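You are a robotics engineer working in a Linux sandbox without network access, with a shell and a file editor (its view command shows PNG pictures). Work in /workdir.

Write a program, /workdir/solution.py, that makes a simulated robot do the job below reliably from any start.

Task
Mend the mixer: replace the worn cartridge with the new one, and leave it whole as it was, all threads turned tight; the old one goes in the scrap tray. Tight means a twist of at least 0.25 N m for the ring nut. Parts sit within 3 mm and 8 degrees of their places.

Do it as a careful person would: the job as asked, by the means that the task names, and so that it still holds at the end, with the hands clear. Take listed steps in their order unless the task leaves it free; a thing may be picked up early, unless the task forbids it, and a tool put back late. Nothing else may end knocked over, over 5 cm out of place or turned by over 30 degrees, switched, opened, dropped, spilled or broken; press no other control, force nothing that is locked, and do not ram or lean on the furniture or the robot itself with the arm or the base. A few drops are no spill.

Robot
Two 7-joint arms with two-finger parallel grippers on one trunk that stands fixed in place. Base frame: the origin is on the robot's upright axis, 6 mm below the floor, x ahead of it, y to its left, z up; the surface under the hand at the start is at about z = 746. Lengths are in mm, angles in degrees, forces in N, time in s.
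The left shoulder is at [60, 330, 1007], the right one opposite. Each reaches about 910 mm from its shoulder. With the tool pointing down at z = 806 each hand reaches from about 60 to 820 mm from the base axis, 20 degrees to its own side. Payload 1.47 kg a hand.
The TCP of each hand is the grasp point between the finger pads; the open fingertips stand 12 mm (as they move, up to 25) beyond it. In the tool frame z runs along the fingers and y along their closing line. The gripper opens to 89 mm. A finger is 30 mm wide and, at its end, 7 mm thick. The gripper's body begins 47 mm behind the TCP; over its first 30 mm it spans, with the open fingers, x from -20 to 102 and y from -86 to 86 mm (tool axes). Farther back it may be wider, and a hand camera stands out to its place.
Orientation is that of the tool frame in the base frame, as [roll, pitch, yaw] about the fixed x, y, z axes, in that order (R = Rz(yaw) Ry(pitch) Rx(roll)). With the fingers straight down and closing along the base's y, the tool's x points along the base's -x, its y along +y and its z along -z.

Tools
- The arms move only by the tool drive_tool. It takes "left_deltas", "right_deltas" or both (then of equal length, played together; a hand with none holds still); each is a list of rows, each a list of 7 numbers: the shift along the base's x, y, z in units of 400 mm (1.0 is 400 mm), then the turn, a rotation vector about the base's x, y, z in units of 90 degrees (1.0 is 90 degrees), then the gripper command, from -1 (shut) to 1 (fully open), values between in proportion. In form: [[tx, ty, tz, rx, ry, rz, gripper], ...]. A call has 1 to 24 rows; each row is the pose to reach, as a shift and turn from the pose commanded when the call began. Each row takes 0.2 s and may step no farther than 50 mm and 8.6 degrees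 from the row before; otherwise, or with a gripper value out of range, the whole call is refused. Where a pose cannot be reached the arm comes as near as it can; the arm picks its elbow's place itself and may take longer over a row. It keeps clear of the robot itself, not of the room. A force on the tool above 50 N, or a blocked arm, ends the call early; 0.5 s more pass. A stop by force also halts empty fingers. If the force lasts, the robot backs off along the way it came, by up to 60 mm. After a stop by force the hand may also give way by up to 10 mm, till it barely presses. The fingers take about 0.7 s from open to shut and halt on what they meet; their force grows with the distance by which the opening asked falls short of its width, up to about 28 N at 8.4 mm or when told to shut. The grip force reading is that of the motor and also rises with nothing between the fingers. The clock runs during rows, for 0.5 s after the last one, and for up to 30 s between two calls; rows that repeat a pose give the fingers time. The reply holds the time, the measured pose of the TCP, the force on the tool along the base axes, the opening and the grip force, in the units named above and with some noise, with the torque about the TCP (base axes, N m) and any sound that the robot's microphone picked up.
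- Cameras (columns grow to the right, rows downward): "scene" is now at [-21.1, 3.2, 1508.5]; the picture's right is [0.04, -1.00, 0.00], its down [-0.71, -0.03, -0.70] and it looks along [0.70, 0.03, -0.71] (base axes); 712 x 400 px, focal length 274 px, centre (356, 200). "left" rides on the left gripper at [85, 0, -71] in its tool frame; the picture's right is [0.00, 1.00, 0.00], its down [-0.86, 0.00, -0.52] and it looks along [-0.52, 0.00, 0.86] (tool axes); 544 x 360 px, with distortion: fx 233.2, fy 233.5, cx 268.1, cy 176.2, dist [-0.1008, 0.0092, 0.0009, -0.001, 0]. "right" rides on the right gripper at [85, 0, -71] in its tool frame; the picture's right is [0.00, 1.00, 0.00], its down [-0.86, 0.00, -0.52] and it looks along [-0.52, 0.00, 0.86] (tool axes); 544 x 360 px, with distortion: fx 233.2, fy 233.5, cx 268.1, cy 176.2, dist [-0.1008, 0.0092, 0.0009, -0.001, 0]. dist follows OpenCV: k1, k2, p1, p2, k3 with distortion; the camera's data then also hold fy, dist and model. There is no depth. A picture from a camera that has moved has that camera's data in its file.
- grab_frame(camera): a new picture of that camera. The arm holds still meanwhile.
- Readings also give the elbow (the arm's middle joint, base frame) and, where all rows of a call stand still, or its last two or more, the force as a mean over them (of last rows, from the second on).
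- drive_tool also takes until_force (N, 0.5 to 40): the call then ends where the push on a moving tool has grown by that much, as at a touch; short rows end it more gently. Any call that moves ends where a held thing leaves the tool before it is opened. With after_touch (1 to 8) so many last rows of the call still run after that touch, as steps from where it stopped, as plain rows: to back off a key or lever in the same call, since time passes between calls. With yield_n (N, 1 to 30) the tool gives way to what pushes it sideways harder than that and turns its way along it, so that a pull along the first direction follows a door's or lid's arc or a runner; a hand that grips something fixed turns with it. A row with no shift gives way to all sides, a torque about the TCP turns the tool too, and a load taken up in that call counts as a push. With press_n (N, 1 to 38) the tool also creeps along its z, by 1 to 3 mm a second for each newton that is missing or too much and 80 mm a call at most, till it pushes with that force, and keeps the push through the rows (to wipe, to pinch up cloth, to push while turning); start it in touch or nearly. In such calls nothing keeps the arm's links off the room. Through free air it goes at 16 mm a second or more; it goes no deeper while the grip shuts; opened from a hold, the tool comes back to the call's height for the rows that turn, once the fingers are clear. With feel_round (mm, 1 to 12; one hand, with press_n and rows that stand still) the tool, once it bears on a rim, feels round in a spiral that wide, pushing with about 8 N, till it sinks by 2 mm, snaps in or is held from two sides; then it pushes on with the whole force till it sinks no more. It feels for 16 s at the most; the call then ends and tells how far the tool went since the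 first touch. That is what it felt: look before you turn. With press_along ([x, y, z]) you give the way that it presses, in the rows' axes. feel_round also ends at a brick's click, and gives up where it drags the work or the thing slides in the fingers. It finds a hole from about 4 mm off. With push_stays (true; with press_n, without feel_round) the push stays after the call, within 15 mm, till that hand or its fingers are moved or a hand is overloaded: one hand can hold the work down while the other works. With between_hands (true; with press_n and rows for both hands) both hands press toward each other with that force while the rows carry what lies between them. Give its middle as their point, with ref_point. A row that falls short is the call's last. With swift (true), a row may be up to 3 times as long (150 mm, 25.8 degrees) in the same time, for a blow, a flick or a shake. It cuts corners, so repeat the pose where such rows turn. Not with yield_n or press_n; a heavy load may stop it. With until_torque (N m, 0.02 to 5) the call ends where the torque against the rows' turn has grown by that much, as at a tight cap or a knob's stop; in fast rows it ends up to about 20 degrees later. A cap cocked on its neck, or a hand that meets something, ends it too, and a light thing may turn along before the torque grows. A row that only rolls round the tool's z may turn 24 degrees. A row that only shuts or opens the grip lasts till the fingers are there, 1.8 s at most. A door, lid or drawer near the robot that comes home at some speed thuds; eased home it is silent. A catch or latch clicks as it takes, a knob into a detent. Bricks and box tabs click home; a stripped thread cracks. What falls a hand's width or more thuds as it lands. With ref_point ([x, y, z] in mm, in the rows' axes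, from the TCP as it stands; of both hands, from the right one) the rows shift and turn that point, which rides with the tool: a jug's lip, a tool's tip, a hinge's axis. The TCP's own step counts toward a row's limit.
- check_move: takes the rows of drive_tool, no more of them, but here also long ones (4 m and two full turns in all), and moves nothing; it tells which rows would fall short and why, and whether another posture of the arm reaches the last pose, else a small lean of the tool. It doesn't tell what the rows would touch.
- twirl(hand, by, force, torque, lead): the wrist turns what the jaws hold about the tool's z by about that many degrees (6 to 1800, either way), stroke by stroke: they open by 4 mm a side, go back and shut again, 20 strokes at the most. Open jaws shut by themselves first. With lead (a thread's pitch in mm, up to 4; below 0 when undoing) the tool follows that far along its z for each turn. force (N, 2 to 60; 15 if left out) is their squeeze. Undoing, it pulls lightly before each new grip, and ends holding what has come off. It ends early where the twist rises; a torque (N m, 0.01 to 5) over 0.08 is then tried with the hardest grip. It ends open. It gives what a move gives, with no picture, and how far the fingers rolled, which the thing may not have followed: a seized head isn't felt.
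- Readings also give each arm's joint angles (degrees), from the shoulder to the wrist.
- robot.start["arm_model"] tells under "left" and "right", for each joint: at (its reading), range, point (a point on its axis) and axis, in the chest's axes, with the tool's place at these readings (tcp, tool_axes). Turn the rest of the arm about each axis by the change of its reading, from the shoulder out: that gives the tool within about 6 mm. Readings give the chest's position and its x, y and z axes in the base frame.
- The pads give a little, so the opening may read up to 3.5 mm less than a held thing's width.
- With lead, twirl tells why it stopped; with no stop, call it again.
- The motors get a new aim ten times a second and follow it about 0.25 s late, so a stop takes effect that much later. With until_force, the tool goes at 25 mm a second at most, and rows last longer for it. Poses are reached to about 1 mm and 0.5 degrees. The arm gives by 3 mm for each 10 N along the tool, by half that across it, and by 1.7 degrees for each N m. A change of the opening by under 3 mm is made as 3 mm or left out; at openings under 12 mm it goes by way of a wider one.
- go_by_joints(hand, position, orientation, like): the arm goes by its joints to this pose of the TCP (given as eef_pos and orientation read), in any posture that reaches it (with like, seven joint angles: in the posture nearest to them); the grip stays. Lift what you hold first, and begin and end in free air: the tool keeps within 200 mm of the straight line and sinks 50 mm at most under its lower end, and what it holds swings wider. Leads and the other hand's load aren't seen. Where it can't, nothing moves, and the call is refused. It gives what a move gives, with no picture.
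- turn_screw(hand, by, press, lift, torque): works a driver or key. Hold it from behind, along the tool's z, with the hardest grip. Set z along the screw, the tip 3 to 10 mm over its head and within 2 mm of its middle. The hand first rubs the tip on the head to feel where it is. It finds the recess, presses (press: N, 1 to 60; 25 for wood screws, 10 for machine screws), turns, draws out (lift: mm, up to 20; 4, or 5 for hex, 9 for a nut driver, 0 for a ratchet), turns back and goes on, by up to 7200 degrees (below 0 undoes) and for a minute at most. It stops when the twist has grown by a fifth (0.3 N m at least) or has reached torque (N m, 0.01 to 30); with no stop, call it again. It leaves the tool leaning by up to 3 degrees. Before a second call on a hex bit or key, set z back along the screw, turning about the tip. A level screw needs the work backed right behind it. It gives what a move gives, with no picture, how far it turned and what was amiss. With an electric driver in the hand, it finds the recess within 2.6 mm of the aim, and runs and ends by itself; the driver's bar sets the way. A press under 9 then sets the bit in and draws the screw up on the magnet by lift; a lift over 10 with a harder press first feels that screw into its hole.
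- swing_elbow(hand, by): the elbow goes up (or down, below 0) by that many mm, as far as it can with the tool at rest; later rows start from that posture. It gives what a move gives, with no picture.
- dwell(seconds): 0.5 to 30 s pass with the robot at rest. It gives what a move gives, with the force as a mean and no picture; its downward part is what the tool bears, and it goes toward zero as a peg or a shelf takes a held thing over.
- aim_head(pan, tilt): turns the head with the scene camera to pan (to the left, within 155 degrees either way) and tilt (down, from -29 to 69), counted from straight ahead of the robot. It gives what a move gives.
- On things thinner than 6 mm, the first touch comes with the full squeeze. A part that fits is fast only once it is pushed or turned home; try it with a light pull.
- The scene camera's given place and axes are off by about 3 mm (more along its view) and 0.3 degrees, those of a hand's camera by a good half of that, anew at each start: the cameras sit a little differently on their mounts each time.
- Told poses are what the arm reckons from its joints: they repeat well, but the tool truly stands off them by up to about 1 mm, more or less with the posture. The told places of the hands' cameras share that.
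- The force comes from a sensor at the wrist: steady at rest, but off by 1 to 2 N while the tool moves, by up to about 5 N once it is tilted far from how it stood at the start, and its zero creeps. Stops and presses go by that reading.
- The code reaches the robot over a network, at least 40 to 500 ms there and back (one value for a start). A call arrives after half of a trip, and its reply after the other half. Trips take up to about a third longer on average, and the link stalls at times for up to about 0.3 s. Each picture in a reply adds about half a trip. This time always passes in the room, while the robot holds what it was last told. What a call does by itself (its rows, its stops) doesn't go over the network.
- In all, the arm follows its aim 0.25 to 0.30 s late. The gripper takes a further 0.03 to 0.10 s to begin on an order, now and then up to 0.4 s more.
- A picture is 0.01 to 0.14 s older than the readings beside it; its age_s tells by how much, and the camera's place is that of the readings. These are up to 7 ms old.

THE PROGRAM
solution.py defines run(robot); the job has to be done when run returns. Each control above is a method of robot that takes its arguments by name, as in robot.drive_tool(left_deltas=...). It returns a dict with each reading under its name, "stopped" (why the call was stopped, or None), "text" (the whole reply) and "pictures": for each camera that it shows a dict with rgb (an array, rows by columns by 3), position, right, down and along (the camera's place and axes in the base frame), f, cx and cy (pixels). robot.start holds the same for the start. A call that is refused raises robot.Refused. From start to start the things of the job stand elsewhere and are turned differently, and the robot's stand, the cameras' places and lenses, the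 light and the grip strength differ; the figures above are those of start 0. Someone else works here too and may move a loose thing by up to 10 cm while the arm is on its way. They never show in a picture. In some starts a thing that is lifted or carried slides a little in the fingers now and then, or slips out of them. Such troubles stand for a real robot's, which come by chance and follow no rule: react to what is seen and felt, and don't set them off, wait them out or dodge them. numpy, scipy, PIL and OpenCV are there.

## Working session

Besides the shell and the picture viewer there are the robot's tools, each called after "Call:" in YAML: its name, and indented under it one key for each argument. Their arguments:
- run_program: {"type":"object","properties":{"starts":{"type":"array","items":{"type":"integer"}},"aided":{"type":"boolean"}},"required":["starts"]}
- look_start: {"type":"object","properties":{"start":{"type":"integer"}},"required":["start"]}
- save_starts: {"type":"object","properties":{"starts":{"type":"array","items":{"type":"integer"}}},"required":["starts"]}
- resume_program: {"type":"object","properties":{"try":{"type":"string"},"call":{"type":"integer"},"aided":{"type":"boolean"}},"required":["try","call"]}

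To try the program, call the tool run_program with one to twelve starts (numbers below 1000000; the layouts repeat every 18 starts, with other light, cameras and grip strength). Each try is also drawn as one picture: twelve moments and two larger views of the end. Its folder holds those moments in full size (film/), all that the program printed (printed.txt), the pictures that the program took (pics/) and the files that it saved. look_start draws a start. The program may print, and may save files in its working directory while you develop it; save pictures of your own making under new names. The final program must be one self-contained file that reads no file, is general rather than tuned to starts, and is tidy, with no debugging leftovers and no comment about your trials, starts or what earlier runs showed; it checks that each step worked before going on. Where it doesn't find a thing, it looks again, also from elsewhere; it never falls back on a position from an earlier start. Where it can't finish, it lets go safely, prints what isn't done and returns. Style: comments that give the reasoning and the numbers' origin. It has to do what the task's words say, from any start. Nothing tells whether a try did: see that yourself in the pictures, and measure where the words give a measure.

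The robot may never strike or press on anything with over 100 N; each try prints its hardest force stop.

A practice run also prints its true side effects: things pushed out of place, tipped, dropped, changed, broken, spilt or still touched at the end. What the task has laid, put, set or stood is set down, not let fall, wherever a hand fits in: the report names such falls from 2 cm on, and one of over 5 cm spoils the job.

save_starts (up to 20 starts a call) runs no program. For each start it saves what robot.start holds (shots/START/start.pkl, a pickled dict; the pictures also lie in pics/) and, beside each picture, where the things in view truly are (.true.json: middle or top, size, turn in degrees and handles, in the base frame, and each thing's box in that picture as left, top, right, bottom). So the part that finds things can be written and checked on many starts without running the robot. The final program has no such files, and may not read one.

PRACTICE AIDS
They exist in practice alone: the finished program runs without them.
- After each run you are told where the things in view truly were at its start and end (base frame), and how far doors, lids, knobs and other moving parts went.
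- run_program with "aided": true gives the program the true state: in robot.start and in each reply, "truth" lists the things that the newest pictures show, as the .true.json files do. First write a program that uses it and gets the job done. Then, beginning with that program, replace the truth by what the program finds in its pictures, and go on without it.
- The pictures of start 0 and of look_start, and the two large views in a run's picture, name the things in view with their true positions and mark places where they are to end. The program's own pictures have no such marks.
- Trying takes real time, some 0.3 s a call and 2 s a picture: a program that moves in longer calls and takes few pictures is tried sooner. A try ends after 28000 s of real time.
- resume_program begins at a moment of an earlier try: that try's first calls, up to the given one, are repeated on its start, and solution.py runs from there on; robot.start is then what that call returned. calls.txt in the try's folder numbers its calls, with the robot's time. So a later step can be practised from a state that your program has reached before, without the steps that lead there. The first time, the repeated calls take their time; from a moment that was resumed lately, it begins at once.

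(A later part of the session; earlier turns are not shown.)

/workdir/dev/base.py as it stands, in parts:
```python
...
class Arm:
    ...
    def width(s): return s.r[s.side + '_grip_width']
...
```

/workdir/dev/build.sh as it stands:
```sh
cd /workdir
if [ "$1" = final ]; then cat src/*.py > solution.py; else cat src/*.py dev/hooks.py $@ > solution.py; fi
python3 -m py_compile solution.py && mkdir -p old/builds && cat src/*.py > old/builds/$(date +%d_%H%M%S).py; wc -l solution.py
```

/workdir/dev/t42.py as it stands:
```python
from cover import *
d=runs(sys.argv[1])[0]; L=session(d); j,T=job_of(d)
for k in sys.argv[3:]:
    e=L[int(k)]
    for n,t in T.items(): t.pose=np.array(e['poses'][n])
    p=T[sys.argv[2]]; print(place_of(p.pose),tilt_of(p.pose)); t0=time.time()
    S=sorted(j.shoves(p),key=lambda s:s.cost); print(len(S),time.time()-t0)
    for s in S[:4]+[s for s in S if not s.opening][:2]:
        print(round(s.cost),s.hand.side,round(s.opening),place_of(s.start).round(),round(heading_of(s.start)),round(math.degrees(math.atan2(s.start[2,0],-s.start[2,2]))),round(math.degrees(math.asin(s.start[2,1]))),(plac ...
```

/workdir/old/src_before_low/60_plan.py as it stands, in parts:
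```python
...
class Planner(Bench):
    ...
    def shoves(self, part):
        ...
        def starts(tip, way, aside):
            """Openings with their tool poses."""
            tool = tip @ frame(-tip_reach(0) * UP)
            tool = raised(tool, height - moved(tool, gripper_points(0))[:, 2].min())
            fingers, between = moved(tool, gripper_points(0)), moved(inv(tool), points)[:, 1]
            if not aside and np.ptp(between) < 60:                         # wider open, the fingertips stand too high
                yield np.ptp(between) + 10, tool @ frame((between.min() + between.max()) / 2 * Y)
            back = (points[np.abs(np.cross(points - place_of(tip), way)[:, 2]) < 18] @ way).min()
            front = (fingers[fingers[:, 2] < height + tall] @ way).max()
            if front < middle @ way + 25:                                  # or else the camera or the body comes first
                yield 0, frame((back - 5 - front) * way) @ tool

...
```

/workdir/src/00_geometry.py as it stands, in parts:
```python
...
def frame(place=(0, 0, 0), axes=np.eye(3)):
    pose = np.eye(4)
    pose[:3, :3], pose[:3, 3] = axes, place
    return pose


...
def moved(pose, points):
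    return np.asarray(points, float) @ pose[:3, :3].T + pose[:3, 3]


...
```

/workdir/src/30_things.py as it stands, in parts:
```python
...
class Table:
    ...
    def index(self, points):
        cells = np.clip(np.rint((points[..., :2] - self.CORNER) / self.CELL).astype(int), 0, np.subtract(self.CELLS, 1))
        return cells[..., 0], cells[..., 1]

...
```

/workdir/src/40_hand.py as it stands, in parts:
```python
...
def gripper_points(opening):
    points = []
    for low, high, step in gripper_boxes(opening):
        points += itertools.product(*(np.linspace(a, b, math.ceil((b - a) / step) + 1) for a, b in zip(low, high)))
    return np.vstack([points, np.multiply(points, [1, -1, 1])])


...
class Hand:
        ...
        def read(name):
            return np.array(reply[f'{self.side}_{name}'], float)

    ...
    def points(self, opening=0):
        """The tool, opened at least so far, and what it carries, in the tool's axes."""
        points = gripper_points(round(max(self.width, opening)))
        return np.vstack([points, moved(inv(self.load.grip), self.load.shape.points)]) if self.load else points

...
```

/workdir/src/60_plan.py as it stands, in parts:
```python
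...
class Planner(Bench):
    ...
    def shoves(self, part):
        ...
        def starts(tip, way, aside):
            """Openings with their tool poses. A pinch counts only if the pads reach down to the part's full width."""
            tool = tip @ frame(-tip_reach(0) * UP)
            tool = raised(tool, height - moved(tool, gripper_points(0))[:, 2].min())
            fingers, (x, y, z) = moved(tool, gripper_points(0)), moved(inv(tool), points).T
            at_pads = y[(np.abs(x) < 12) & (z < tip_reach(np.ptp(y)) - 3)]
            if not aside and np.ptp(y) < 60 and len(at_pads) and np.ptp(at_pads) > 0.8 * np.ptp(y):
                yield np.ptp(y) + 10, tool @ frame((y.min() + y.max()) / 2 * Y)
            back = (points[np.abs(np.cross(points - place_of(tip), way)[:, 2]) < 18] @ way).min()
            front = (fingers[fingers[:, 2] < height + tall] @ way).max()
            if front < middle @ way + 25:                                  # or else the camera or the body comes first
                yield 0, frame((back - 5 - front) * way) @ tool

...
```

```bash
cd /workdir && python3 - <<'EOF'
p='src/60_plan.py'
s=open(p).read()
old=s[s.index("            fingers, (x, y, z) = moved(tool"):s.index("            back = (points[np.abs(np.cross")]
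new='''            fingers, between = moved(tool, gripper_points(0)), moved(inv(tool), points)[:, 1]
            if not aside and tall > 20 and np.ptp(between) < 60:
                yield np.ptp(between) + 10, tool @ frame((between.min() + between.max()) / 2 * Y)
'''
s=s.replace(old,new)
s=s.replace('''"""Openings with their tool poses. A pinch counts only if the pads reach down to the part's full width."""''','''"""Openings with their tool poses. Open fingertips stand too high to pinch a flat or a wide part."""''')
open(p,'w').write(s)
EOF
awk 'length>120' src/*.py; sh dev/build.sh; cd dev; python3 t42.py 074_start403 "stop ring" 68; python3 t42.py 070_start370 lever 57; cd ..; cat src/30_things.py
```

```text
1849 solution.py
[595.48 279.92 734.04] 0.0
162 9.952237844467163
-18 left 0 [635. 279. 766.] 135 -13 -19 [-48.  13.   0.]
-18 left 0 [622. 288. 766.] 75 -13 19 [-48.  13.   0.]
-17 left 0 [632. 283. 764.] 135 -12 0 [-48.  13.   0.]
-16 left 0 [626. 288. 766.] 60 -13 19 [-50.   0.   0.]
-18 left 0 [635. 279. 766.] 135 -13 -19 [-48.  13.   0.]
-18 left 0 [622. 288. 766.] 75 -13 19 [-48.  13.   0.]
[779.52 269.52 760.88] 89.99999999999999
194 4.406218767166138
-137 left 48 [766. 281. 776.] -150 -12 0 [-43.  25.   0.]
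-122 left 46 [765. 280. 777.] 45 13 19 [-48.  13.   0.]
-116 left 51 [768. 281. 775.] 60 0 19 [-43.  25.   0.]
-115 left 46 [765. 280. 777.] 45 13 19 [-35.  35.   0.]
-47 left 0 [786. 346. 776.] 165 -12 0 [-13. -48.   0.]
-40 left 0 [785. 341. 776.] 135 -12 0 [-13. -48.   0.]
# -------------------------------------------------------------------------------------------------------------- things

# Hues as the lowest and the highest (log red/green, log blue/green). They are wide, since the outline decides.
SLATE = (-1, 0.08), (-0.02, 1)
BLUE = (-3, 0.25), (-0.05, 3)
YELLOW = (-0.2, -4), (0.6, -0.5)
BRASS = (-0.1, -4), (0.7, -0.3)
RED = (0.35, -1.2), (3, 0.9)
BROWN = (0, -0.9), (0.7, -0.03)
CHROME = (-0.3, -0.1), (0.1, 0.35)

# Matches that make a thing beyond doubt, found anywhere, worth a closer look, and likely where it is expected.
# Bare wood gives about 0.1; chrome mirrors the table, so that half of its contour may not show.
SURE, FOUND, SIGHTED, LIKELY = 0.6, 0.5, 0.4, 0.3

# The forms, as measured in close pictures and between the fingers, for a lever hub of 40 mm. All parts of the tap
# scale together, so their size is found once, on the whole tap. Spout, handle and lug point along x.
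SPOUT = dict(blocks=[(24, 114, 12.3, 43, 50.2, 11)])
TAP = dict(
    profile=[(0, 3.7), (26, 3.7), (25.6, 40), (24.7, 79.3), (19, 79.3), (19, 95), (0, 95)],
    blocks=SPOUT['blocks'] + [(-53.1, 53.1, 67.3, 0, 3.7, 0)])
WHOLE_TAP = dict(
    profile=TAP['profile'][:4] + [(24.7, 102), (23.8, 107), (21, 111), (20, 114.5), (20, 131), (17.4, 138.3),
                                  (6.6, 138.3), (6.6, 138.4), (0, 138.4)],
    blocks=TAP['blocks'] + [(19, 76.7, 9.2, 130.5, 133.5, 7.6)])
LEVER = dict(
    profile=[(0, 0.1), (6.3, 0.1), (6.3, 0), (19.5, 0), (20.1, 17.3), (17.4, 23.8), (6.6, 23.8), (6.6, 23.9),
             (0, 23.9)],
    blocks=[(19, 76.4, 9.3, 16, 18.6, 8)])
DOME = dict(
    profile=[(22.7, 0), (25, 0), (25, 23), (24.3, 27), (20.8, 31), (16, 34.3), (12.2, 34.5), (13.5, 30), (21, 19)])
RING = dict(profile=[(12.5, 0), (16, 0), (16, 7.8), (12.5, 7.8)])
NUT = dict(profile=[(19, 0), (22.3, 0), (22.3, 14.5), (12, 14.5), (12, 12.6), (19, 12.6)])
CARTRIDGE = dict(
    profile=[(0, 0), (16.4, 0), (16.4, 8.3), (16.5, 8.3), (16.5, 35.1), (11.3, 35.1), (11.3, 51.6), (0, 51.6)],
    blocks=[(-4.1, 4.1, 4.1, 51.6, 69.7, 0), (16, 19.2, 2.6, 22.2, 34.2, 0)])
# Of the tray only the rim is drawn, outside and inside, without its rounded corners.
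TRAY_RIM, TRAY_FLOOR = 27, 3.5
TRAY = dict(lines=[((side * x, -38, TRAY_RIM), (side * x, 38, TRAY_RIM)) for side in SIDES for x in (62.5, 59)]
            + [((-52, side * y, TRAY_RIM), (52, side * y, TRAY_RIM)) for side in SIDES for y in (48, 44.5)])


class Thing:
    """Something known by its outline and by the hue of a circle (radius, height) on it.
    headings: those that a search has to try, as far as its symmetry leaves them different."""

    def __init__(self, name, form, hues, circle, headings, scale=1.0):
        self.name, self.hues, self.headings = name, hues, headings
        self.shape = Shape(**form, scale=scale)
        self.circle = self.shape.rim(*np.multiply(circle, scale))[:, :3]
        self.pose, self.strayed = None, False

    def coloured(self, view):
        return cv2.inRange(view.hues, *np.float32(self.hues)) > 0

    def heights(self, pose=None):
        return moved(self.pose if pose is None else pose, self.shape.points)[:, 2]

    def rests(self):
        """The ways it can stand upright, about the origin."""
        heading = 0 if self.pose is None else heading_of(self.pose)
        return [turn((heading + more) * UP) for more in self.headings]

    def fit(self, pose, views, more=(), reaches=REACHES):
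        """Slides and turns it on the table (and in `more` ways). Gives the pose and its match, which counts in full
        only if some view shows the right hue on 30 % of the circle. That is taken halfway down a lying part, whose top
        may mirror the table."""
        freedoms = [slide(5 * X), slide(5 * Y), *more]
        if len(self.headings) > 1 or lies(pose):
            freedoms.append(swing(8 * UP, place_of(pose)))
        pose, match = self.shape.fit(pose, views, freedoms, reaches)
        circle = moved(pose, self.circle * [1, 1, 0.5 if lies(pose) else 1])
        share = max(self.coloured(view)[view.index(circle)].mean() for view in views)
        return pose, match * min(1.0, 0.4 + 2 * share)

    def likely_places(self, views, places):
        """Those at which no view shows bare table and some view shows its hue. Even a ring on edge fills a seventh of
        the square round it."""
        def filled(view, where):
            span = int(2.5 * radius * view.focal[0] / max(view.eye[2] - places[0, 2] - height, 80))
            return cv2.blur(np.float32(where), (span, span))[view.index(places + height * UP)] > 1 / 7

        radius, _, height = self.circle[0]
        hued = [filled(view, self.coloured(view) & ~view.bare & (view.cover == 0)) & view.shows(places + height * UP)
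                for view in views]
        return places[np.any(hued, axis=0) & np.all([filled(view, ~view.bare) for view in views], axis=0)]

    def search(self, views, places, rests):
        """The pose that the views bear out best among these places and ways of resting, and its match."""
        places, size = self.likely_places(views, places), 40 + 2 * self.circle[0, 0]
        # The outline changes with the angle of view, so it is drawn anew for each tile of places.
        tiles = np.unique((places - places[:1])[:, :2] // size, axis=0, return_inverse=True)[1].ravel()
        guesses = []
        for tile in set(tiles):
            group = places[tiles == tile]
            middle, showing = group.mean(0), [view for view in views if view.shows(group).any()]
            for rest in rests:
                scores = self.shape.scores(frame(middle) @ rest, showing, group - middle)
                guesses.append((scores.max(), frame(group[scores.argmax()]) @ rest))
        guesses.sort(key=lambda guess: -guess[0])
        finds = [self.fit(pose, views) for _, pose in guesses[:8]]
        return max(finds, key=lambda find: find[1] * self.shape.score(find[0], views), default=(None, 0.0))

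    def haunts(self, places):
        """Where to search for it: places, each lot with the ways in which it may rest there."""
        return [(places, self.rests())]

    def guesses(self, views, places):
        finds = [self.search(views, *haunt) for haunt in self.haunts(places)]
        return [pose for pose, match in finds if match > LIKELY]


class Tray(Thing):
    def __init__(self):
        super().__init__('scrap tray', TRAY, YELLOW, (35, 15), range(0, 180, 6))

    def fit(self, pose, views, more=(), reaches=(6, *REACHES)):
        """Its length and its width may each be some percent off the drawing. It stays flat on the table."""
        stretches = [pose @ np.diag(shares) @ inv(pose) for shares in 0.01 * np.eye(4)[:2]]
        seen, match = super().fit(pose, views, [*more, *stretches], reaches)
        return standing(at(place_of(seen), pose[2, 3]), heading_of(seen)), match

    def holds(self, part):
        """Whether the part's middle is inside the rim, and no higher than when it stands on the floor."""
        x, y, z = moved(inv(self.pose) @ part.pose, part.tall / 2 * UP)
        return abs(x) < 55 and abs(y) < 40 and z < TRAY_FLOOR + part.tall / 2 + 6


class Part(Thing):
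    """A part of the tap. A grip is the tool's pose in the part's axes.

    fixing: what keeps it on the tap: 'snap', 'thread', 'lug' or 'none'
    seat: its foot's height in the tap
    laid: how far over its seat it may stop when it has slid on freely
    width: across the wall that is gripped
    band: how far over its foot the pads begin, so as to miss what is under it
    lean: how far the tool may lean on it at the tap
    pressed_at: the opening at which the fingertips fit its top
    rolls: the turns about its axis at which it can lie on its side
    """

    def __init__(self, name, form, hues, circle, scale, *, fixing, seat, laid, width, band, lean,
                 headings=(0,), pressed_at=0, rolls=(0,)):
        super().__init__(name, form, hues, circle, headings, scale)
        self.seat, self.laid, self.width, self.band = np.multiply([seat, laid, width, band], scale)
        self.fixing, self.lean, self.pressed_at, self.rolls = fixing, lean, pressed_at, rolls
        (self.radius, self.crown), self.tall = self.shape.profile.max(0), self.shape.points[:, 2].max()
        self.span = 2 * self.radius + 12                                   # the opening that clears it by 6 mm a side
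        self.lying = frame((self.band, 0, self.radius)) @ turn(-90 * Y)
        self.upturned = raised(turn(180 * X), self.crown)
        self.home = self.grip = None

    def haunts(self, places):
        """It may have fallen on another face, or back on the tap, straight or cocked. The stop ring's outline is the
        same either way up, and a cartridge doesn't stand on its stem."""
        def all_round(faces):
            return [turn(heading * UP) @ face for face in faces for heading in range(0, 360, 9)]

        haunts = [(places, self.rests()), (places, all_round(self.lying @ turn(roll * UP) for roll in self.rolls))]
        if self.fixing in ('snap', 'thread'):
            haunts.append((places, [rest @ self.upturned for rest in self.rests()]))
        if self.pose is not None and apart(self.pose, self.home) < 80:
            shifts = list(itertools.product(range(-10, 11, 2), range(-10, 11, 2), range(0, 45, 3)))
            haunts.append((place_of(self.home) + np.outer(np.arange(45), UP), self.rests()))
            haunts.append((place_of(self.home) + shifts, all_round(turn(tilt * Y) for tilt in (10, 20, 30))))
        return haunts

    def gap(self, hand):
        """How far over its place in the tap the hand holds it."""
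        return (hand.pose @ inv(self.grip))[2, 3] - self.home[2, 3]

    def grip_from(self, side, lean, band):
        """The grip that has the pads' lowest corner at the height `band`. The more the tool leans, the nearer that
        corner comes to the axis (upright: half a finger's width), so that the pads still cover the wall's middle."""
        tool, sign = tool_pose((0, 0, 0), 0, lean), math.copysign(1, lean)
        corner = moved(tool, (-15 * sign, 0, tip_reach(self.width)))
        out = sign * np.interp(abs(lean), (5, 30, 62, 90), (-15, -min(7, self.tall / 2), -1.5, 12))
        return turn(side * UP) @ frame((out, 0, band) - corner) @ tool

    def fingers(self, grip):
        return moved(grip, gripper_points(round(self.width)))

    def leaves_foot_free(self, grip):
        return self.fingers(grip)[:, 2].min() > self.band - 4

    def clears_ground(self, grip, pose):
        return self.fingers(pose @ grip)[:, 2].min() > self.heights(pose).min() + 0.5

    @cached_property
    def all_grips(self):
        """Grips with a cost: the usual one from the top, one from the foot and one 10 mm up the wall. A part that lies
        is stood up by the leans of 28 and 62 degrees, which add up to a right angle. Taken 6 mm less deep from the
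        side, it lets the tool tilt round it without a finger meeting the table."""
        kinds = [(0, np.eye(4), self.band), (20, self.upturned, max(self.crown - 11, self.band))]
        if self.tall > 20:
            kinds.append((25, np.eye(4), 10))
        leans = {sign * lean for sign in SIDES for lean in (0, 5, 10, 15, 20, 28, 40, 62, 90)}
        grips = [(cost, end @ self.grip_from(side, lean, band))
                 for cost, end, band in kinds for side in range(0, 360, 10) for lean in leans]
        grips += [(cost + 15, grip @ frame(-6 * UP)) for cost, grip in grips if abs(tilt_of(grip) - 90) < 1]
        return [(cost, grip) for cost, grip in grips
                if not gripper_meets(moved(inv(grip), self.shape.points), self.span - 3)]

    def grips(self, from_tap, to_tap):
        """Those that serve at the tap, if it comes from there or goes there. To unscrew, the tool stands upright."""
        if not from_tap and not to_tap:
            return self.all_grips
        lean = 0 if from_tap and self.fixing == 'thread' else self.lean
        return [(cost, grip) for cost, grip in self.all_grips
                if tilt_of(grip) > 179 - lean and self.leaves_foot_free(grip)]

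    def second_grips(self, first):
        """Usual, upright grips that leave room for another hand, which holds the part by the grip `first`."""
        fingers = self.fingers(first)
        return [grip for cost, grip in self.all_grips
                if not cost and tilt_of(grip) > 179 and not gripper_meets(moved(inv(grip), fingers), self.width, 3.5)]

    @cached_property
    def passing_grips(self):
        """Grips from the foot or the side, out of which the other hand can take it by the top."""
        return [(cost, grip) for cost, grip in self.all_grips if tilt_of(grip) < 91 and self.second_grips(grip)]


class StopRing(Part):
    """Only a lead-in at the foot of its bore, 2.1 mm deep, tells its two faces apart."""

    def __init__(self, scale):
        super().__init__('stop ring', RING, RED, (14, 6), scale, fixing='none', seat=99.3, laid=3,
                         width=31.2, band=1.0, lean=5)
        self.bore = self.shape.profile[:, 0].min()

    def read_face(self, view):
        """Sets which face is up from a very close picture; False if that doesn't show the ring. The bore's far wall
        darkens evenly on the way down, but by 40 % at once where a lead-in ends; half of that counts."""
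        steps, pose = np.arange(-5, 5, 0.5), standing(at(place_of(self.pose), self.heights().min()))
        shifts = np.array(list(itertools.product(steps, steps, range(-3, 4))))
        shift = shifts[self.shape.scores(pose, [view], shifts).argmax()]
        pose, match = self.fit(frame(shift) @ pose, [view], [slide(UP)])
        far = bearing(place_of(pose) - view.eye)
        wall = np.array([moved(pose @ turn((far + angle) * UP), self.bore * X) for angle in range(-45, 46)])
        above, below, deeper = (view.rgb[view.index(wall + (self.tall - depth) * UP)].mean() + 1
                                for depth in (1.3, 2.8, 4.3))
        if match > SIGHTED:
            self.pose = pose @ self.upturned if below / above < 0.8 * deeper / below else pose
        return match > SIGHTED


class Cartridge(Part):
    """It is held by its neck, and its lug has to enter the slot on the spout's side of the tap."""

    def __init__(self, name, hues, scale):
        super().__init__(name, CARTRIDGE, hues, (12, 30), scale, fixing='lug', seat=59.2, laid=33.5,
                         width=22.9, band=38.3, lean=20, headings=range(0, 90, 15), rolls=(0, 45))

    def fit(self, pose, views, more=(), reaches=REACHES):
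        """It may have rolled any way, and the square stem matches at each quarter turn: the lug tells, if it shows."""
        pose, _ = super().fit(pose, views, more, reaches)
        spins = [pose @ turn(angle * UP) for angle in range(0, 360, 10 if lies(pose) else 90)]
        scores = np.array([self.shape.score(spun, views) for spun in spins])
        pose = spins[scores.argmax() if scores.max() > scores[0] + 3 else 0]
        roll = [swing(8 * pose[:3, 2], place_of(pose))] if lies(pose) else []
        return super().fit(pose, views, [*more, *roll], (3, 2, 1.5))

    def grips(self, from_tap, to_tap):
        """Steep grips go on its body: the neck is shorter than a pad is wide. On its way into the tap the camera has
        to see the lug, which a finger hides from 55 degrees on."""
        grips = [(cost, grip, abs(heading_of(grip)) if to_tap else 0)
                 for cost, grip in super().grips(from_tap, to_tap) if cost or tilt_of(grip) > 145]
        return [(cost + 0.2 * aside, grip) for cost, grip, aside in grips if aside < 55]


def make_parts(scale):
    return (Part('lever', LEVER, CHROME, (12, 22), scale, fixing='snap', seat=114.5, laid=5,
                 width=40.0, band=2.5, lean=15, headings=range(0, 360, 5), rolls=(-98, 98)),
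            Part('dome', DOME, CHROME, (18, 31), scale, fixing='snap', seat=79.3, laid=5,
                 width=49.3, band=2.5, lean=15, pressed_at=22),
            StopRing(scale),
            Part('ring nut', NUT, BRASS, (17, 13), scale, fixing='thread', seat=85.0, laid=7.5,
                 width=44.0, band=1.8, lean=10),
            Cartridge('worn cartridge', BROWN, scale),
            Cartridge('new cartridge', BLUE, scale))


class Table:
    """A map of all that the arms reach in front of the robot: where the table is bare, and how high things stand."""

    CELL, CORNER, CELLS = 3.0, np.array([280.0, -660.0]), (270, 440)
    LOW = 12                                  # a height that is no hindrance: over the tap's plate, under the rest

    def __init__(self):
        self.level = 746.0                    # the task's figure, good to about 10 mm till the tap is measured
        self.known = np.zeros(self.CELLS, np.uint8)
        self.things = []

    def places(self, where):
        cells = np.argwhere(where)
        if not len(cells):
            raise Trouble('no free table is to be seen')
        return np.column_stack([self.CORNER + self.CELL * cells, np.full(len(cells), self.level)])

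    def index(self, points):
        cells = np.clip(np.rint((points[..., :2] - self.CORNER) / self.CELL).astype(int), 0, np.subtract(self.CELLS, 1))
        return cells[..., 0], cells[..., 1]

    def distance_from(self, where):
        return self.CELL * cv2.distanceTransform(np.uint8(where == 0), cv2.DIST_L2, 5)

    def know(self, cells):
        """Gaps of under 15 mm between known cells are grain or the edges of shadows."""
        self.known = cv2.morphologyEx(np.uint8(cells), cv2.MORPH_CLOSE, np.ones((5, 5)))

    def chart(self, views):
        """A cell is bare if any view shows it so; the others may have had something in the way."""
        places = self.places(np.ones(self.CELLS))
        self.know(np.any([view.bare[view.index(places)] for view in views], axis=0).reshape(self.CELLS))

    def top(self, unseen=70):
        """The places where something may stand: known ones, and those up to `unseen` mm from them (a thing hides its
        own place, the tray by half its length)."""
        return self.places(self.distance_from(self.known) < unseen)

    def enter(self, thing):
        """What a found thing and 12 mm of shadow cover is no longer unknown."""
        self.things.append(thing)
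        hull = cv2.convexHull(np.int32(np.column_stack(self.index(moved(thing.pose, thing.shape.points))[::-1])))
        self.know(self.known | (self.distance_from(cv2.fillConvexPoly(np.zeros_like(self.known), hull, 1)) < 12))

    def relief(self, without=()):
        """Heights over the table, a cell too wide and too high. What is unknown is taken to rise away from the robot
        as the instruction card does: at 70 degrees, to 270 mm."""
        heights = np.zeros(self.CELLS, np.float32)
        for row in range(1, self.CELLS[0]):
            heights[row] = np.where(self.known[row], 0, np.minimum(heights[row - 1] + 2.75 * self.CELL, 270))
        for thing in self.things:
            if thing not in without:
                points, edges = moved(thing.pose, thing.shape.points), np.zeros_like(heights)
                np.maximum.at(edges, self.index(points), points[:, 2] - self.level + self.CELL)
                heights = np.maximum(heights, cv2.morphologyEx(edges, cv2.MORPH_CLOSE, disc(11)))
        return cv2.dilate(heights, disc(3))

    def clearance(self, points, relief):
        return (points[:, 2] - self.level - relief[self.index(points)]).min()
```

```bash
cd /workdir && cat src/50_bench.py
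```

```text
# ------------------------------------------------------------------------------------------- getting about and finding

TALLEST = 70          # of the loose parts, a cartridge: one that someone has moved may stand anywhere
SLIDE = 16            # extra room under a carried part: a cartridge that slides off its neck hangs on by its stem
CAMERA_TILT = 31      # between a hand camera's view and its tool's z


class Bench:
    """Both arms and what they know of the table. The hand nearer to the tap is the fitter."""

    def __init__(self, robot):
        self.robot, self.table = robot, Table()
        self.hands = [Hand(robot, 'right'), Hand(robot, 'left')]
        self.tap = self.fitter = None
        self.tray = Tray()

    def on_tap(self, pose):
        """Over the tap's bore, and well above its plate."""
        return apart(pose, self.tap.pose) < 20 and pose[2, 3] > self.table.level + 40

    def tap_things(self):
        return [self.tap] + [thing for thing in self.table.things if self.on_tap(thing.pose)]

    def obstacles(self, hand):
        """The relief, 9 mm wider, since the arm lags and cuts corners, and higher for a load, which may slide down."""
        return cv2.dilate(self.table.relief([hand.load]), disc(7)) + (SLIDE if hand.load else 0)

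    def route(self, hand, goal, margin):
        """Poses up, across and down, at 200 mm a second. A load goes at half that speed, and is raised only a step
        before it has to be, so that it doesn't bounce far if it falls."""
        way = [hand.pose] + hand.line(hand.pose, goal, 20)
        if alike(hand.pose, goal, 12, 12):
            return way[1:] + [goal]
        relief, points = np.maximum(self.obstacles(hand), TALLEST), hand.points()
        levels = [pose[2, 3] + margin - self.table.clearance(moved(pose, points), relief) for pose in way]
        if hand.load:
            levels = [min(max(levels[:k + 2]), max(levels[max(k - 1, 0):])) for k in range(len(way))]
        else:
            way, levels = [hand.pose, hand.pose, goal, goal], 4 * [max(levels)]
        corners = [hand.within_reach(raised(pose, max(level - pose[2, 3], 0))) for pose, level in zip(way, levels)]
        return [pose for start, end in zip([hand.pose, *corners, goal], [*corners, goal, goal])
                for pose in hand.line(start, end, 20 if hand.load else 40)]

    def travel(self, hand, goal, opening=None):
        """Goes to a pose in free air, once the other arm has made way; if that fails, or twists the arm at the first
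        go, higher up and by way of the rest pose. Empty fingers change their opening only at the goal, since they may
        start beside something."""
        for other in self.hands:
            if other is not hand and other.is_out() and not other.load:
                self.retire(other)
        for again, margin in enumerate((9, 45, 90)):
            free = hand.drive(self.route(hand, goal, margin))
            if free and norm(place_of(hand.pose) - place_of(goal)) < 6 and (again or not hand.twisted()):
                break
            self.retire(hand)
        else:
            hand.misses += 3 * [goal]
            raise Unreachable(f'the {hand.side} hand does not get to {place_of(goal).round()}')
        if opening is not None and not hand.load and abs(hand.width - opening) > 1:
            hand.open_to(opening)

    def retire(self, hand):
        """Takes the hand to its rest pose, where there is room to bring the arm back into its first posture."""
        if not any(hand.drive(self.route(hand, hand.rest, margin)) for margin in (25, 60, 120)):
            raise Trouble(f'the {hand.side} arm is held up: {hand.stopped}')
        if hand.rest_joints is None:
            hand.rest_joints = hand.joints
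        elif np.abs(hand.joints - hand.rest_joints).max() > 40:
            angles = Rotation.from_matrix(hand.rest[:3, :3]).as_euler('xyz', degrees=True)
            with contextlib.suppress(self.robot.Refused):                  # with a load there may be no way round
                hand.note(self.robot.go_by_joints(hand=hand.side, position=place_of(hand.rest).tolist(),
                                                  orientation=angles.tolist(), like=hand.rest_joints.tolist()))

    def nearest_hand(self, point):
        """A hand that is out already is preferred, and one that carries something stays at work."""
        return min(self.hands, key=lambda hand: (not hand.load, norm(hand.shoulder - point) - 120 * hand.is_out()))

    def look_down(self, hand, over, height):
        """A picture straight down from over a place, or from as near it as the arm gets (380 to 760 mm from its
        shoulder). The camera then stands 36 mm farther out than the TCP."""
        way = at(over, 0) - at(hand.shoulder, 0)
        place = at(hand.shoulder, self.table.level + height) + way * np.clip(norm(way) - 36, 380, 760) / norm(way)
        self.travel(hand, hand.within_reach(tool_pose(place, bearing(way), CAMERA_TILT)), WIDE)
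        return hand.look()

    def look_at(self, thing):
        """A picture from above, with the thing 50 mm beyond its middle and so clear of the fingers."""
        return self.look_down(self.nearest_hand(place_of(thing.pose)), place_of(thing.pose) - 50 * X, 190)

    def look_close(self, hand, point, side):
        """A slanting picture of a point from 160 mm off, or from higher up where something is in the way."""
        back = frame((-20, 0, -75))
        axes = hand.within_reach(tool_pose(point, bearing(point - hand.shoulder) + side) @ back)[:3, :3]
        tool = frame(point, axes) @ back
        room = self.table.clearance(moved(tool, hand.points(WIDE)), self.obstacles(hand))
        self.travel(hand, hand.within_reach(raised(tool, max(15 - room, 0))), WIDE)
        return hand.look()

    def survey(self):
        """Charts the table from above the card's top, with three pictures for each half of the arms' reach, and three
        more if they don't show the tap. Gives the tap's scale and the pictures."""
        views = []
        for stations in (((520, 330), (740, 300), (660, 60)), ((450, 120), (620, 480), (800, 150))):
            views += [self.look_down(hand, (x, hand.sign * y), 315) for hand in self.hands for x, y in stations]
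            self.table.chart(views)
            scale = self.measure_tap(views)
            if scale:
                self.table.chart(views)                                    # anew, with the table's true height
                self.table.enter(self.tap)
                return scale, views
        raise Trouble('the tap is not to be seen')

    def measure_tap(self, views):
        """Only the real tap, and none of its drawings on the card, matches in all views at once. Three close pictures
        from all round then give its place, its scale and the table's height. Gives the scale, or None."""
        def fit(pose, views):
            return whole.fit(pose, views, [slide(10 * UP), grow(0.06, place_of(pose))], (7, 6, 5, *REACHES))

        whole = Thing('tap', WHOLE_TAP, SLATE, (48, 4), range(0, 360, 6))
        for view in reversed(views):
            pose, _ = whole.search([view], self.table.top(100), whole.rests())
            if pose is not None:
                pose, match = fit(fit(pose, [view])[0], views + [view])
                if match > SURE:
                    break
        else:
            return None
        self.fitter = hand = min(self.hands, key=lambda hand: apart(pose, frame(hand.shoulder)))
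        away = bearing(place_of(pose) - hand.shoulder)
        place = moved(standing(moved(pose, 168 * UP), away), -20 * X)      # the fingertips 15 mm over the lever
        close = []
        for side in (-120, 120, 0):
            self.travel(hand, hand.within_reach(tool_pose(place, away + side)))
            close.append(hand.look())
        pose, match = fit(pose, close)
        if match < FOUND:
            return None
        scale, self.table.level = pose[2, 2:]
        self.tap = Thing('tap', TAP, SLATE, (48, 4), (), scale)
        self.tap.pose = standing(place_of(pose), heading_of(pose))
        for hand in self.hands:
            hand.spout = moved(self.tap.pose, Shape(**SPOUT, scale=scale).points)
        return scale

    def sightings(self, thing, views, places):
        """Poses and their matches, the best first.
        It may be raised or propped up on something if that matches clearly better, but not sunk into the table."""
        finds = []
        for guess in thing.guesses(views, places):
            ways, fits = [slide(3 * UP), swing(3 * X, place_of(guess)), swing(3 * Y, place_of(guess))], []
            for count, trust in ((0, 1), (1, 0.95), (3, 0.85)):            # more freedom always matches a little better
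                pose, match = thing.fit(guess, views, ways[:count])
                sunk = thing.heights(pose).min() < self.table.level - 4
                fits.append((0 if sunk else trust * match, pose, match))
            finds.append(max(fits, key=lambda fit: fit[0])[1:])
        return sorted((find for find in finds if find[1] > SIGHTED), key=lambda find: -find[1])

    def confirm(self, thing, pose, sides):
        """Looks closely at a sighting, which also shows what face is up. Likenesses in the edges of tap, tray or card
        seldom match from both sides, but a pose among those has to be beyond doubt, a lying one the more so."""
        middle = moved(pose, thing.shape.points).mean(0)
        hand, places, low = self.nearest_hand(middle), self.table.top(), self.table.relief([thing]) < Table.LOW
        try:
            views = [self.look_close(hand, middle, side) for side in sides]
        except Unreachable:
            return False
        for pose, match in self.sightings(thing, views, places[norm((places - middle)[:, :2], axis=1) < 55]):
            worst = min(thing.fit(pose, [view], reaches=REACHES[-2:])[1] for view in views)
            in_the_open = low[self.table.index(moved(pose, thing.shape.points))].mean() > (0.8 if lies(pose) else 0.5)
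            plain = tilt_of(pose) < 5 if self.on_tap(pose) else in_the_open
            if match > ((FOUND + SIGHTED) / 2 if plain else SURE) and worst > (SIGHTED + LIKELY) / 2:
                thing.pose = pose
                return True
        return False

    def seek(self, thing):
        """Looks for a thing that isn't where it was: over that place, then a picture's width farther round it, and so
        on. Pictures come in pairs, 130 mm apart, to see round what stands in the way."""
        middle, thing.strayed = place_of(self.tap.pose if thing.pose is None else thing.pose), True
        places = self.table.top() if thing.pose is None else self.table.top(12)
        stations = ((-40, 0), (-170, 0), (-130, 260), (-130, -260), (60, 260), (60, -260), (-130, -560), (-130, 560),
                    (0, 0))
        for station, sides in zip(stations, itertools.cycle([(-100, 100), (150, 40), (-150, -40)])):
            over = at(np.clip(middle[:2] + station, (400, -480), (800, 480)), middle[2])
            hand = self.nearest_hand(over)
            views = [self.look_down(hand, over + side * 65 * Y, 190) for side in SIDES]
            poses = [pose for pose, _ in self.sightings(thing, views, places)]
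            elsewhere = [pose for pose in poses if apart(pose, poses[0]) > TALLEST]
            if any(self.confirm(thing, pose, sides) for pose in poses[:1] + elsewhere[:1]):
                return
        raise Trouble(f'the {thing.name} is not to be found')

    def neighbours(self, thing):
        """The loose things within 40 mm of it, the room that an open finger needs."""
        points = moved(thing.pose, thing.shape.points)
        return [other for other in self.table.things if other not in (thing, *self.tap_things())
                and cdist(points, moved(other.pose, other.shape.points)).min() < 40]

    def find(self, thing):
        """Seeks a thing, and sees whether it has shoved any of its new neighbours."""
        self.seek(thing)
        for other in self.neighbours(thing):
            if not self.check(other, self.look_at(other)):
                self.seek(other)

    def check(self, thing, view):
        """Corrects a thing's pose from one picture. False if it is not within 30 mm of where it was thought to be.
        Right there its outline is proof enough, whatever hue it mirrors."""
        rests = thing.rests() if tilt_of(thing.pose) < 3 else [frame(axes=thing.pose[:3, :3])]
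        places = place_of(thing.pose) + [(x, y, 0) for x in range(-30, 31, 2) for y in range(-30, 31, 2)]
        (pose, match), found = thing.fit(thing.pose, [view]), thing.search([view], places, rests)
        match = max(match, thing.shape.fit(pose, [view], [slide(X), slide(Y)], REACHES[-1:])[1])
        if found[1] > FOUND and thing.shape.score(found[0], [view]) > thing.shape.score(pose, [view]) + 5:
            pose, match = found
        if match > LIKELY:
            thing.pose = pose
        return match > LIKELY

    def follow(self, thing, view):
        """Brings a thing's pose up to date, by a search if need be. False if it has moved."""
        before = thing.pose
        if not self.check(thing, view):
            self.find(thing)
        return apart(thing.pose, before) < 12
```

```bash
cd /workdir && sh dev/build.sh final && grep -n "truth\|open(\|print(" solution.py
```

```text
1721 solution.py
1720:        print(f'Stopped: {trouble}. Not done: {"; ".join(job.todo)}.')
```

Call:
run_program:
  starts: [407,408,409,410,411,412,413,414,415,416,417,418]
  aided: false

```text
start 407: the program ran to its end; ended at 970 s after 365 calls; force stops 0; side effects: none; picture: runs/075_start407/film.png
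truly, at the start (base frame, mm): new cartridge middle [576.0, 206.0, 768.0], turned 123.0 degrees; dome cover middle [703.0, 304.0, 834.0], turned -84.0 degrees; tap lever middle [673.0, 300.0, 867.0], turned -84.0 degrees; scrap top [546.0, 56.0, 735.0], turned -102.0 degrees; scrap tray middle [546.0, 56.0, 745.0], turned -102.0 degrees
truly, at the end (base frame, mm): dome cover middle [703.0, 304.0, 834.0], turned -84.0 degrees; tap lever middle [673.0, 300.0, 867.0], turned -82.0 degrees; worn cartridge middle [547.0, 57.0, 772.0], turned -103.0 degrees; scrap top [546.0, 56.0, 735.0], turned -102.0 degrees

start 408: the program ran to its end; ended at 826 s after 377 calls; force stops 0; side effects: none; picture: runs/075_start408/film.png
truly, at the start (base frame, mm): new cartridge middle [745.0, -64.0, 779.0], turned 55.0 degrees; dome cover middle [678.0, 74.0, 844.0], turned -90.0 degrees; tap lever middle [648.0, 74.0, 877.0], turned -90.0 degrees; scrap top [666.0, -233.0, 747.0], turned -169.0 degrees
truly, at the end (base frame, mm): dome cover middle [678.0, 74.0, 844.0], turned -90.0 degrees; tap lever middle [648.0, 74.0, 877.0], turned -90.0 degrees; worn cartridge middle [665.0, -232.0, 783.0], turned -109.0 degrees; scrap top [666.0, -233.0, 747.0], turned -169.0 degrees

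start 409: the program ran to its end; ended at 735 s after 336 calls; force stops 0; side effects: none; picture: runs/075_start409/film.png
truly, at the start (base frame, mm): new cartridge middle [793.0, 91.0, 777.0], turned 104.0 degrees; dome cover middle [706.0, 196.0, 841.0], turned -86.0 degrees; tap lever middle [676.0, 194.0, 875.0], turned -86.0 degrees; scrap top [624.0, 30.0, 745.0], turned 108.0 degrees
truly, at the end (base frame, mm): dome cover middle [706.0, 196.0, 841.0], turned -86.0 degrees; tap lever middle [676.0, 194.0, 875.0], turned -86.0 degrees; worn cartridge middle [624.0, 30.0, 781.0], turned -104.0 degrees; scrap top [624.0, 30.0, 745.0], turned 108.0 degrees

start 410: the program ran to its end; ended at 759 s after 352 calls; force stops 0; side effects: none; picture: runs/075_start410/film.png
truly, at the start (base frame, mm): new cartridge middle [652.0, -27.0, 766.0], turned 163.0 degrees; dome cover middle [719.0, 103.0, 826.0], turned -83.0 degrees; tap lever middle [691.0, 100.0, 857.0], turned -83.0 degrees; scrap top [889.0, -162.0, 735.0], turned -110.0 degrees
truly, at the end (base frame, mm): dome cover middle [719.0, 103.0, 826.0], turned -82.0 degrees; tap lever middle [691.0, 100.0, 857.0], turned -84.0 degrees; worn cartridge middle [891.0, -159.0, 769.0], turned 103.0 degrees; scrap top [889.0, -162.0, 735.0], turned -110.0 degrees

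start 411: the program ran to its end; ended at 1037 s after 434 calls; force stops 0; side effects: none; picture: runs/075_start411/film.png
truly, at the start (base frame, mm): new cartridge middle [540.0, 200.0, 777.0], turned -164.0 degrees; dome cover middle [686.0, 278.0, 840.0], turned -84.0 degrees; tap lever middle [657.0, 275.0, 873.0], turned -84.0 degrees; scrap top [602.0, -56.0, 745.0], turned -59.0 degrees; scrap tray middle [602.0, -56.0, 755.0], turned -59.0 degrees
truly, at the end (base frame, mm): dome cover middle [686.0, 278.0, 840.0], turned -83.0 degrees; tap lever middle [657.0, 275.0, 873.0], turned -84.0 degrees; worn cartridge middle [603.0, -56.0, 781.0], turned -120.0 degrees; scrap top [602.0, -56.0, 745.0], turned -59.0 degrees

start 412: the program ran to its end; ended at 1154 s after 437 calls; force stops 0; side effects: none; picture: runs/075_start412/film.png
truly, at the start (base frame, mm): new cartridge middle [719.0, 37.0, 768.0], turned -21.0 degrees; dome cover middle [699.0, 164.0, 829.0], turned -93.0 degrees; tap lever middle [671.0, 166.0, 860.0], turned -93.0 degrees; scrap top [571.0, -50.0, 738.0], turned 136.0 degrees; scrap tray middle [571.0, -50.0, 747.0], turned 136.0 degrees
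truly, at the end (base frame, mm): dome cover middle [699.0, 164.0, 829.0], turned -93.0 degrees; tap lever middle [671.0, 166.0, 860.0], turned -93.0 degrees; worn cartridge middle [571.0, -49.0, 772.0], turned -115.0 degrees; scrap top [571.0, -50.0, 738.0], turned 136.0 degrees

start 413: the program ran to its end; ended at 890 s after 373 calls; force stops 0; side effects: none; picture: runs/075_start413/film.png
truly, at the start (base frame, mm): new cartridge middle [648.0, -88.0, 786.0], turned 77.0 degrees; dome cover middle [686.0, 119.0, 852.0], turned -88.0 degrees; tap lever middle [655.0, 118.0, 886.0], turned -88.0 degrees; scrap top [788.0, -75.0, 752.0], turned -97.0 degrees
truly, at the end (base frame, mm): dome cover middle [686.0, 119.0, 852.0], turned -86.0 degrees; tap lever middle [655.0, 118.0, 886.0], turned -88.0 degrees; worn cartridge middle [789.0, -74.0, 790.0], turned -51.0 degrees; scrap top [788.0, -75.0, 752.0], turned -97.0 degrees

start 414: the program ran to its end; ended at 883 s after 336 calls; force stops 0; side effects: none; picture: runs/075_start414/film.png
truly, at the start (base frame, mm): new cartridge middle [689.0, -25.0, 781.0], turned 138.0 degrees; dome cover middle [703.0, 111.0, 842.0], turned -91.0 degrees; tap lever middle [673.0, 111.0, 874.0], turned -91.0 degrees; scrap top [674.0, -177.0, 749.0], turned -114.0 degrees
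truly, at the end (base frame, mm): dome cover middle [703.0, 111.0, 842.0], turned -97.0 degrees; tap lever middle [673.0, 111.0, 874.0], turned -91.0 degrees; worn cartridge middle [674.0, -174.0, 784.0], turned -115.0 degrees; scrap top [674.0, -177.0, 749.0], turned -114.0 degrees

start 415: the program ran to its end; ended at 1024 s after 256 calls; force stops 1, the hardest at 50 N; side effects: mx worn was dropped, not set down; picture: runs/075_start415/film.png
truly, at the start (base frame, mm): new cartridge middle [722.0, -26.0, 779.0], turned 88.0 degrees; dome cover middle [680.0, 137.0, 844.0], turned -88.0 degrees; tap lever middle [649.0, 136.0, 878.0], turned -88.0 degrees; scrap top [611.0, -83.0, 746.0], turned -5.0 degrees; scrap tray middle [611.0, -83.0, 756.0], turned -5.0 degrees
truly, at the end (base frame, mm): 
Stopped: there is no place to set the ring nut down. Not done: ring nut to the table; worn cartridge to the tray; new cartridge to the tap; ring nut to the tap; stop ring to the tap; dome to the tap; lever to the tap.

start 416: the program ran to its end; ended at 762 s after 308 calls; force stops 0; side effects: none; picture: runs/075_start416/film.png
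truly, at the start (base frame, mm): new cartridge middle [693.0, 118.0, 770.0], turned -87.0 degrees; dome cover middle [690.0, 208.0, 830.0], turned -92.0 degrees; tap lever middle [661.0, 209.0, 862.0], turned -92.0 degrees; scrap top [568.0, 48.0, 740.0], turned -85.0 degrees; scrap tray middle [568.0, 48.0, 749.0], turned -85.0 degrees
truly, at the end (base frame, mm): dome cover middle [690.0, 208.0, 830.0], turned -93.0 degrees; tap lever middle [661.0, 210.0, 862.0], turned -94.0 degrees; worn cartridge middle [567.0, 49.0, 774.0], turned -115.0 degrees; scrap top [568.0, 48.0, 740.0], turned -85.0 degrees

start 417: the program ran to its end; ended at 723 s after 334 calls; force stops 0; side effects: none; picture: runs/075_start417/film.png
truly, at the start (base frame, mm): new cartridge middle [642.0, -207.0, 768.0], turned -112.0 degrees; dome cover middle [710.0, 128.0, 831.0], turned -88.0 degrees; tap lever middle [680.0, 127.0, 864.0], turned -88.0 degrees; scrap top [806.0, -190.0, 736.0], turned -76.0 degrees
truly, at the end (base frame, mm): dome cover middle [710.0, 128.0, 831.0], turned -87.0 degrees; tap lever middle [680.0, 127.0, 864.0], turned -88.0 degrees; worn cartridge middle [808.0, -190.0, 772.0], turned -150.0 degrees; scrap top [806.0, -190.0, 736.0], turned -76.0 degrees

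start 418: the program ran to its end; ended at 779 s after 317 calls; force stops 0; side effects: none; picture: runs/075_start418/film.png
truly, at the start (base frame, mm): new cartridge middle [657.0, -19.0, 770.0], turned -110.0 degrees; dome cover middle [717.0, 88.0, 832.0], turned -92.0 degrees; tap lever middle [688.0, 90.0, 864.0], turned -92.0 degrees; scrap top [584.0, -162.0, 739.0], turned 55.0 degrees; scrap tray middle [584.0, -162.0, 748.0], turned 55.0 degrees
truly, at the end (base frame, mm): dome cover middle [717.0, 88.0, 832.0], turned -93.0 degrees; tap lever middle [688.0, 90.0, 864.0], turned -93.0 degrees; worn cartridge middle [582.0, -161.0, 774.0], turned -114.0 degrees; scrap top [584.0, -162.0, 739.0], turned 55.0 degrees
```

```bash
cd /workdir; ls runs/075_start415 runs/075_start415/pics | head -150; cut -c1-220 runs/075_start415/calls.txt | sed -n 75,150p
```

```text
runs/075_start415:
calls.txt
film
film.png
pics
printed.txt
solution.py

runs/075_start415/pics:
000_left.json
000_left.png
000_right.json
000_right.png
000_scene.json
000_scene.png
007_right.json
007_right.png
010_right.json
010_right.png
012_right.json
012_right.png
016_left.json
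016_left.png
019_left.json
019_left.png
021_left.json
021_left.png
024_left.json
024_left.png
028_left.json
028_left.png
032_left.json
032_left.png
051_left.json
051_left.png
053_left.json
053_left.png
056_left.json
056_left.png
059_left.json
059_left.png
079_left.json
079_left.png
084_left.json
084_left.png
098_left.json
098_left.png
103_left.json
103_left.png
75 239.7 s drive_tool
76 240.9 s drive_tool
77 241.8 s drive_tool
78 243.6 s drive_tool
79 248.3 s drive_tool
80 248.5 s grab_frame
81 249.9 s drive_tool
82 253.0 s drive_tool
83 254.1 s drive_tool
84 255.3 s drive_tool
85 255.5 s grab_frame
86 259.1 s drive_tool
87 260.2 s drive_tool
88 263.7 s drive_tool
89 264.7 s drive_tool
90 265.6 s drive_tool
91 266.5 s drive_tool
92 267.5 s drive_tool
93 268.4 s drive_tool
94 270.1 s drive_tool
95 271.2 s drive_tool
96 272.2 s drive_tool
97 339.8 s twirl
98 341.6 s drive_tool
99 342.8 s drive_tool
100 343.7 s drive_tool
101 361.2 s twirl
102 362.1 s drive_tool
103 363.2 s drive_tool
104 364.7 s drive_tool
105 365.6 s drive_tool
106 366.6 s drive_tool
107 369.1 s drive_tool
108 375.5 s drive_tool
109 377.5 s drive_tool
110 383.0 s drive_tool
111 384.4 s drive_tool
112 389.9 s drive_tool
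113 391.9 s drive_tool
114 397.5 s drive_tool
115 398.8 s drive_tool
116 404.4 s drive_tool
117 407.3 s drive_tool
118 412.9 s drive_tool
119 414.2 s drive_tool
120 420.8 s drive_tool
121 423.3 s drive_tool
122 429.8 s drive_tool
123 432.4 s drive_tool
124 437.9 s drive_tool
125 441.3 s drive_tool
126 446.8 s drive_tool
127 449.4 s drive_tool
128 455.1 s drive_tool
129 459.6 s drive_tool
130 465.2 s drive_tool
131 467.7 s drive_tool
132 473.6 s drive_tool
133 476.1 s drive_tool
134 481.7 s drive_tool
135 484.3 s drive_tool
136 489.8 s drive_tool
137 493.0 s drive_tool
138 498.5 s drive_tool
139 501.1 s drive_tool
140 506.8 s drive_tool
141 511.1 s drive_tool
142 516.7 s drive_tool
143 519.2 s drive_tool
144 525.2 s drive_tool
145 527.7 s drive_tool
146 533.2 s drive_tool
147 535.8 s drive_tool
148 541.3 s drive_tool
149 544.7 s drive_tool
150 550.2 s drive_tool
```

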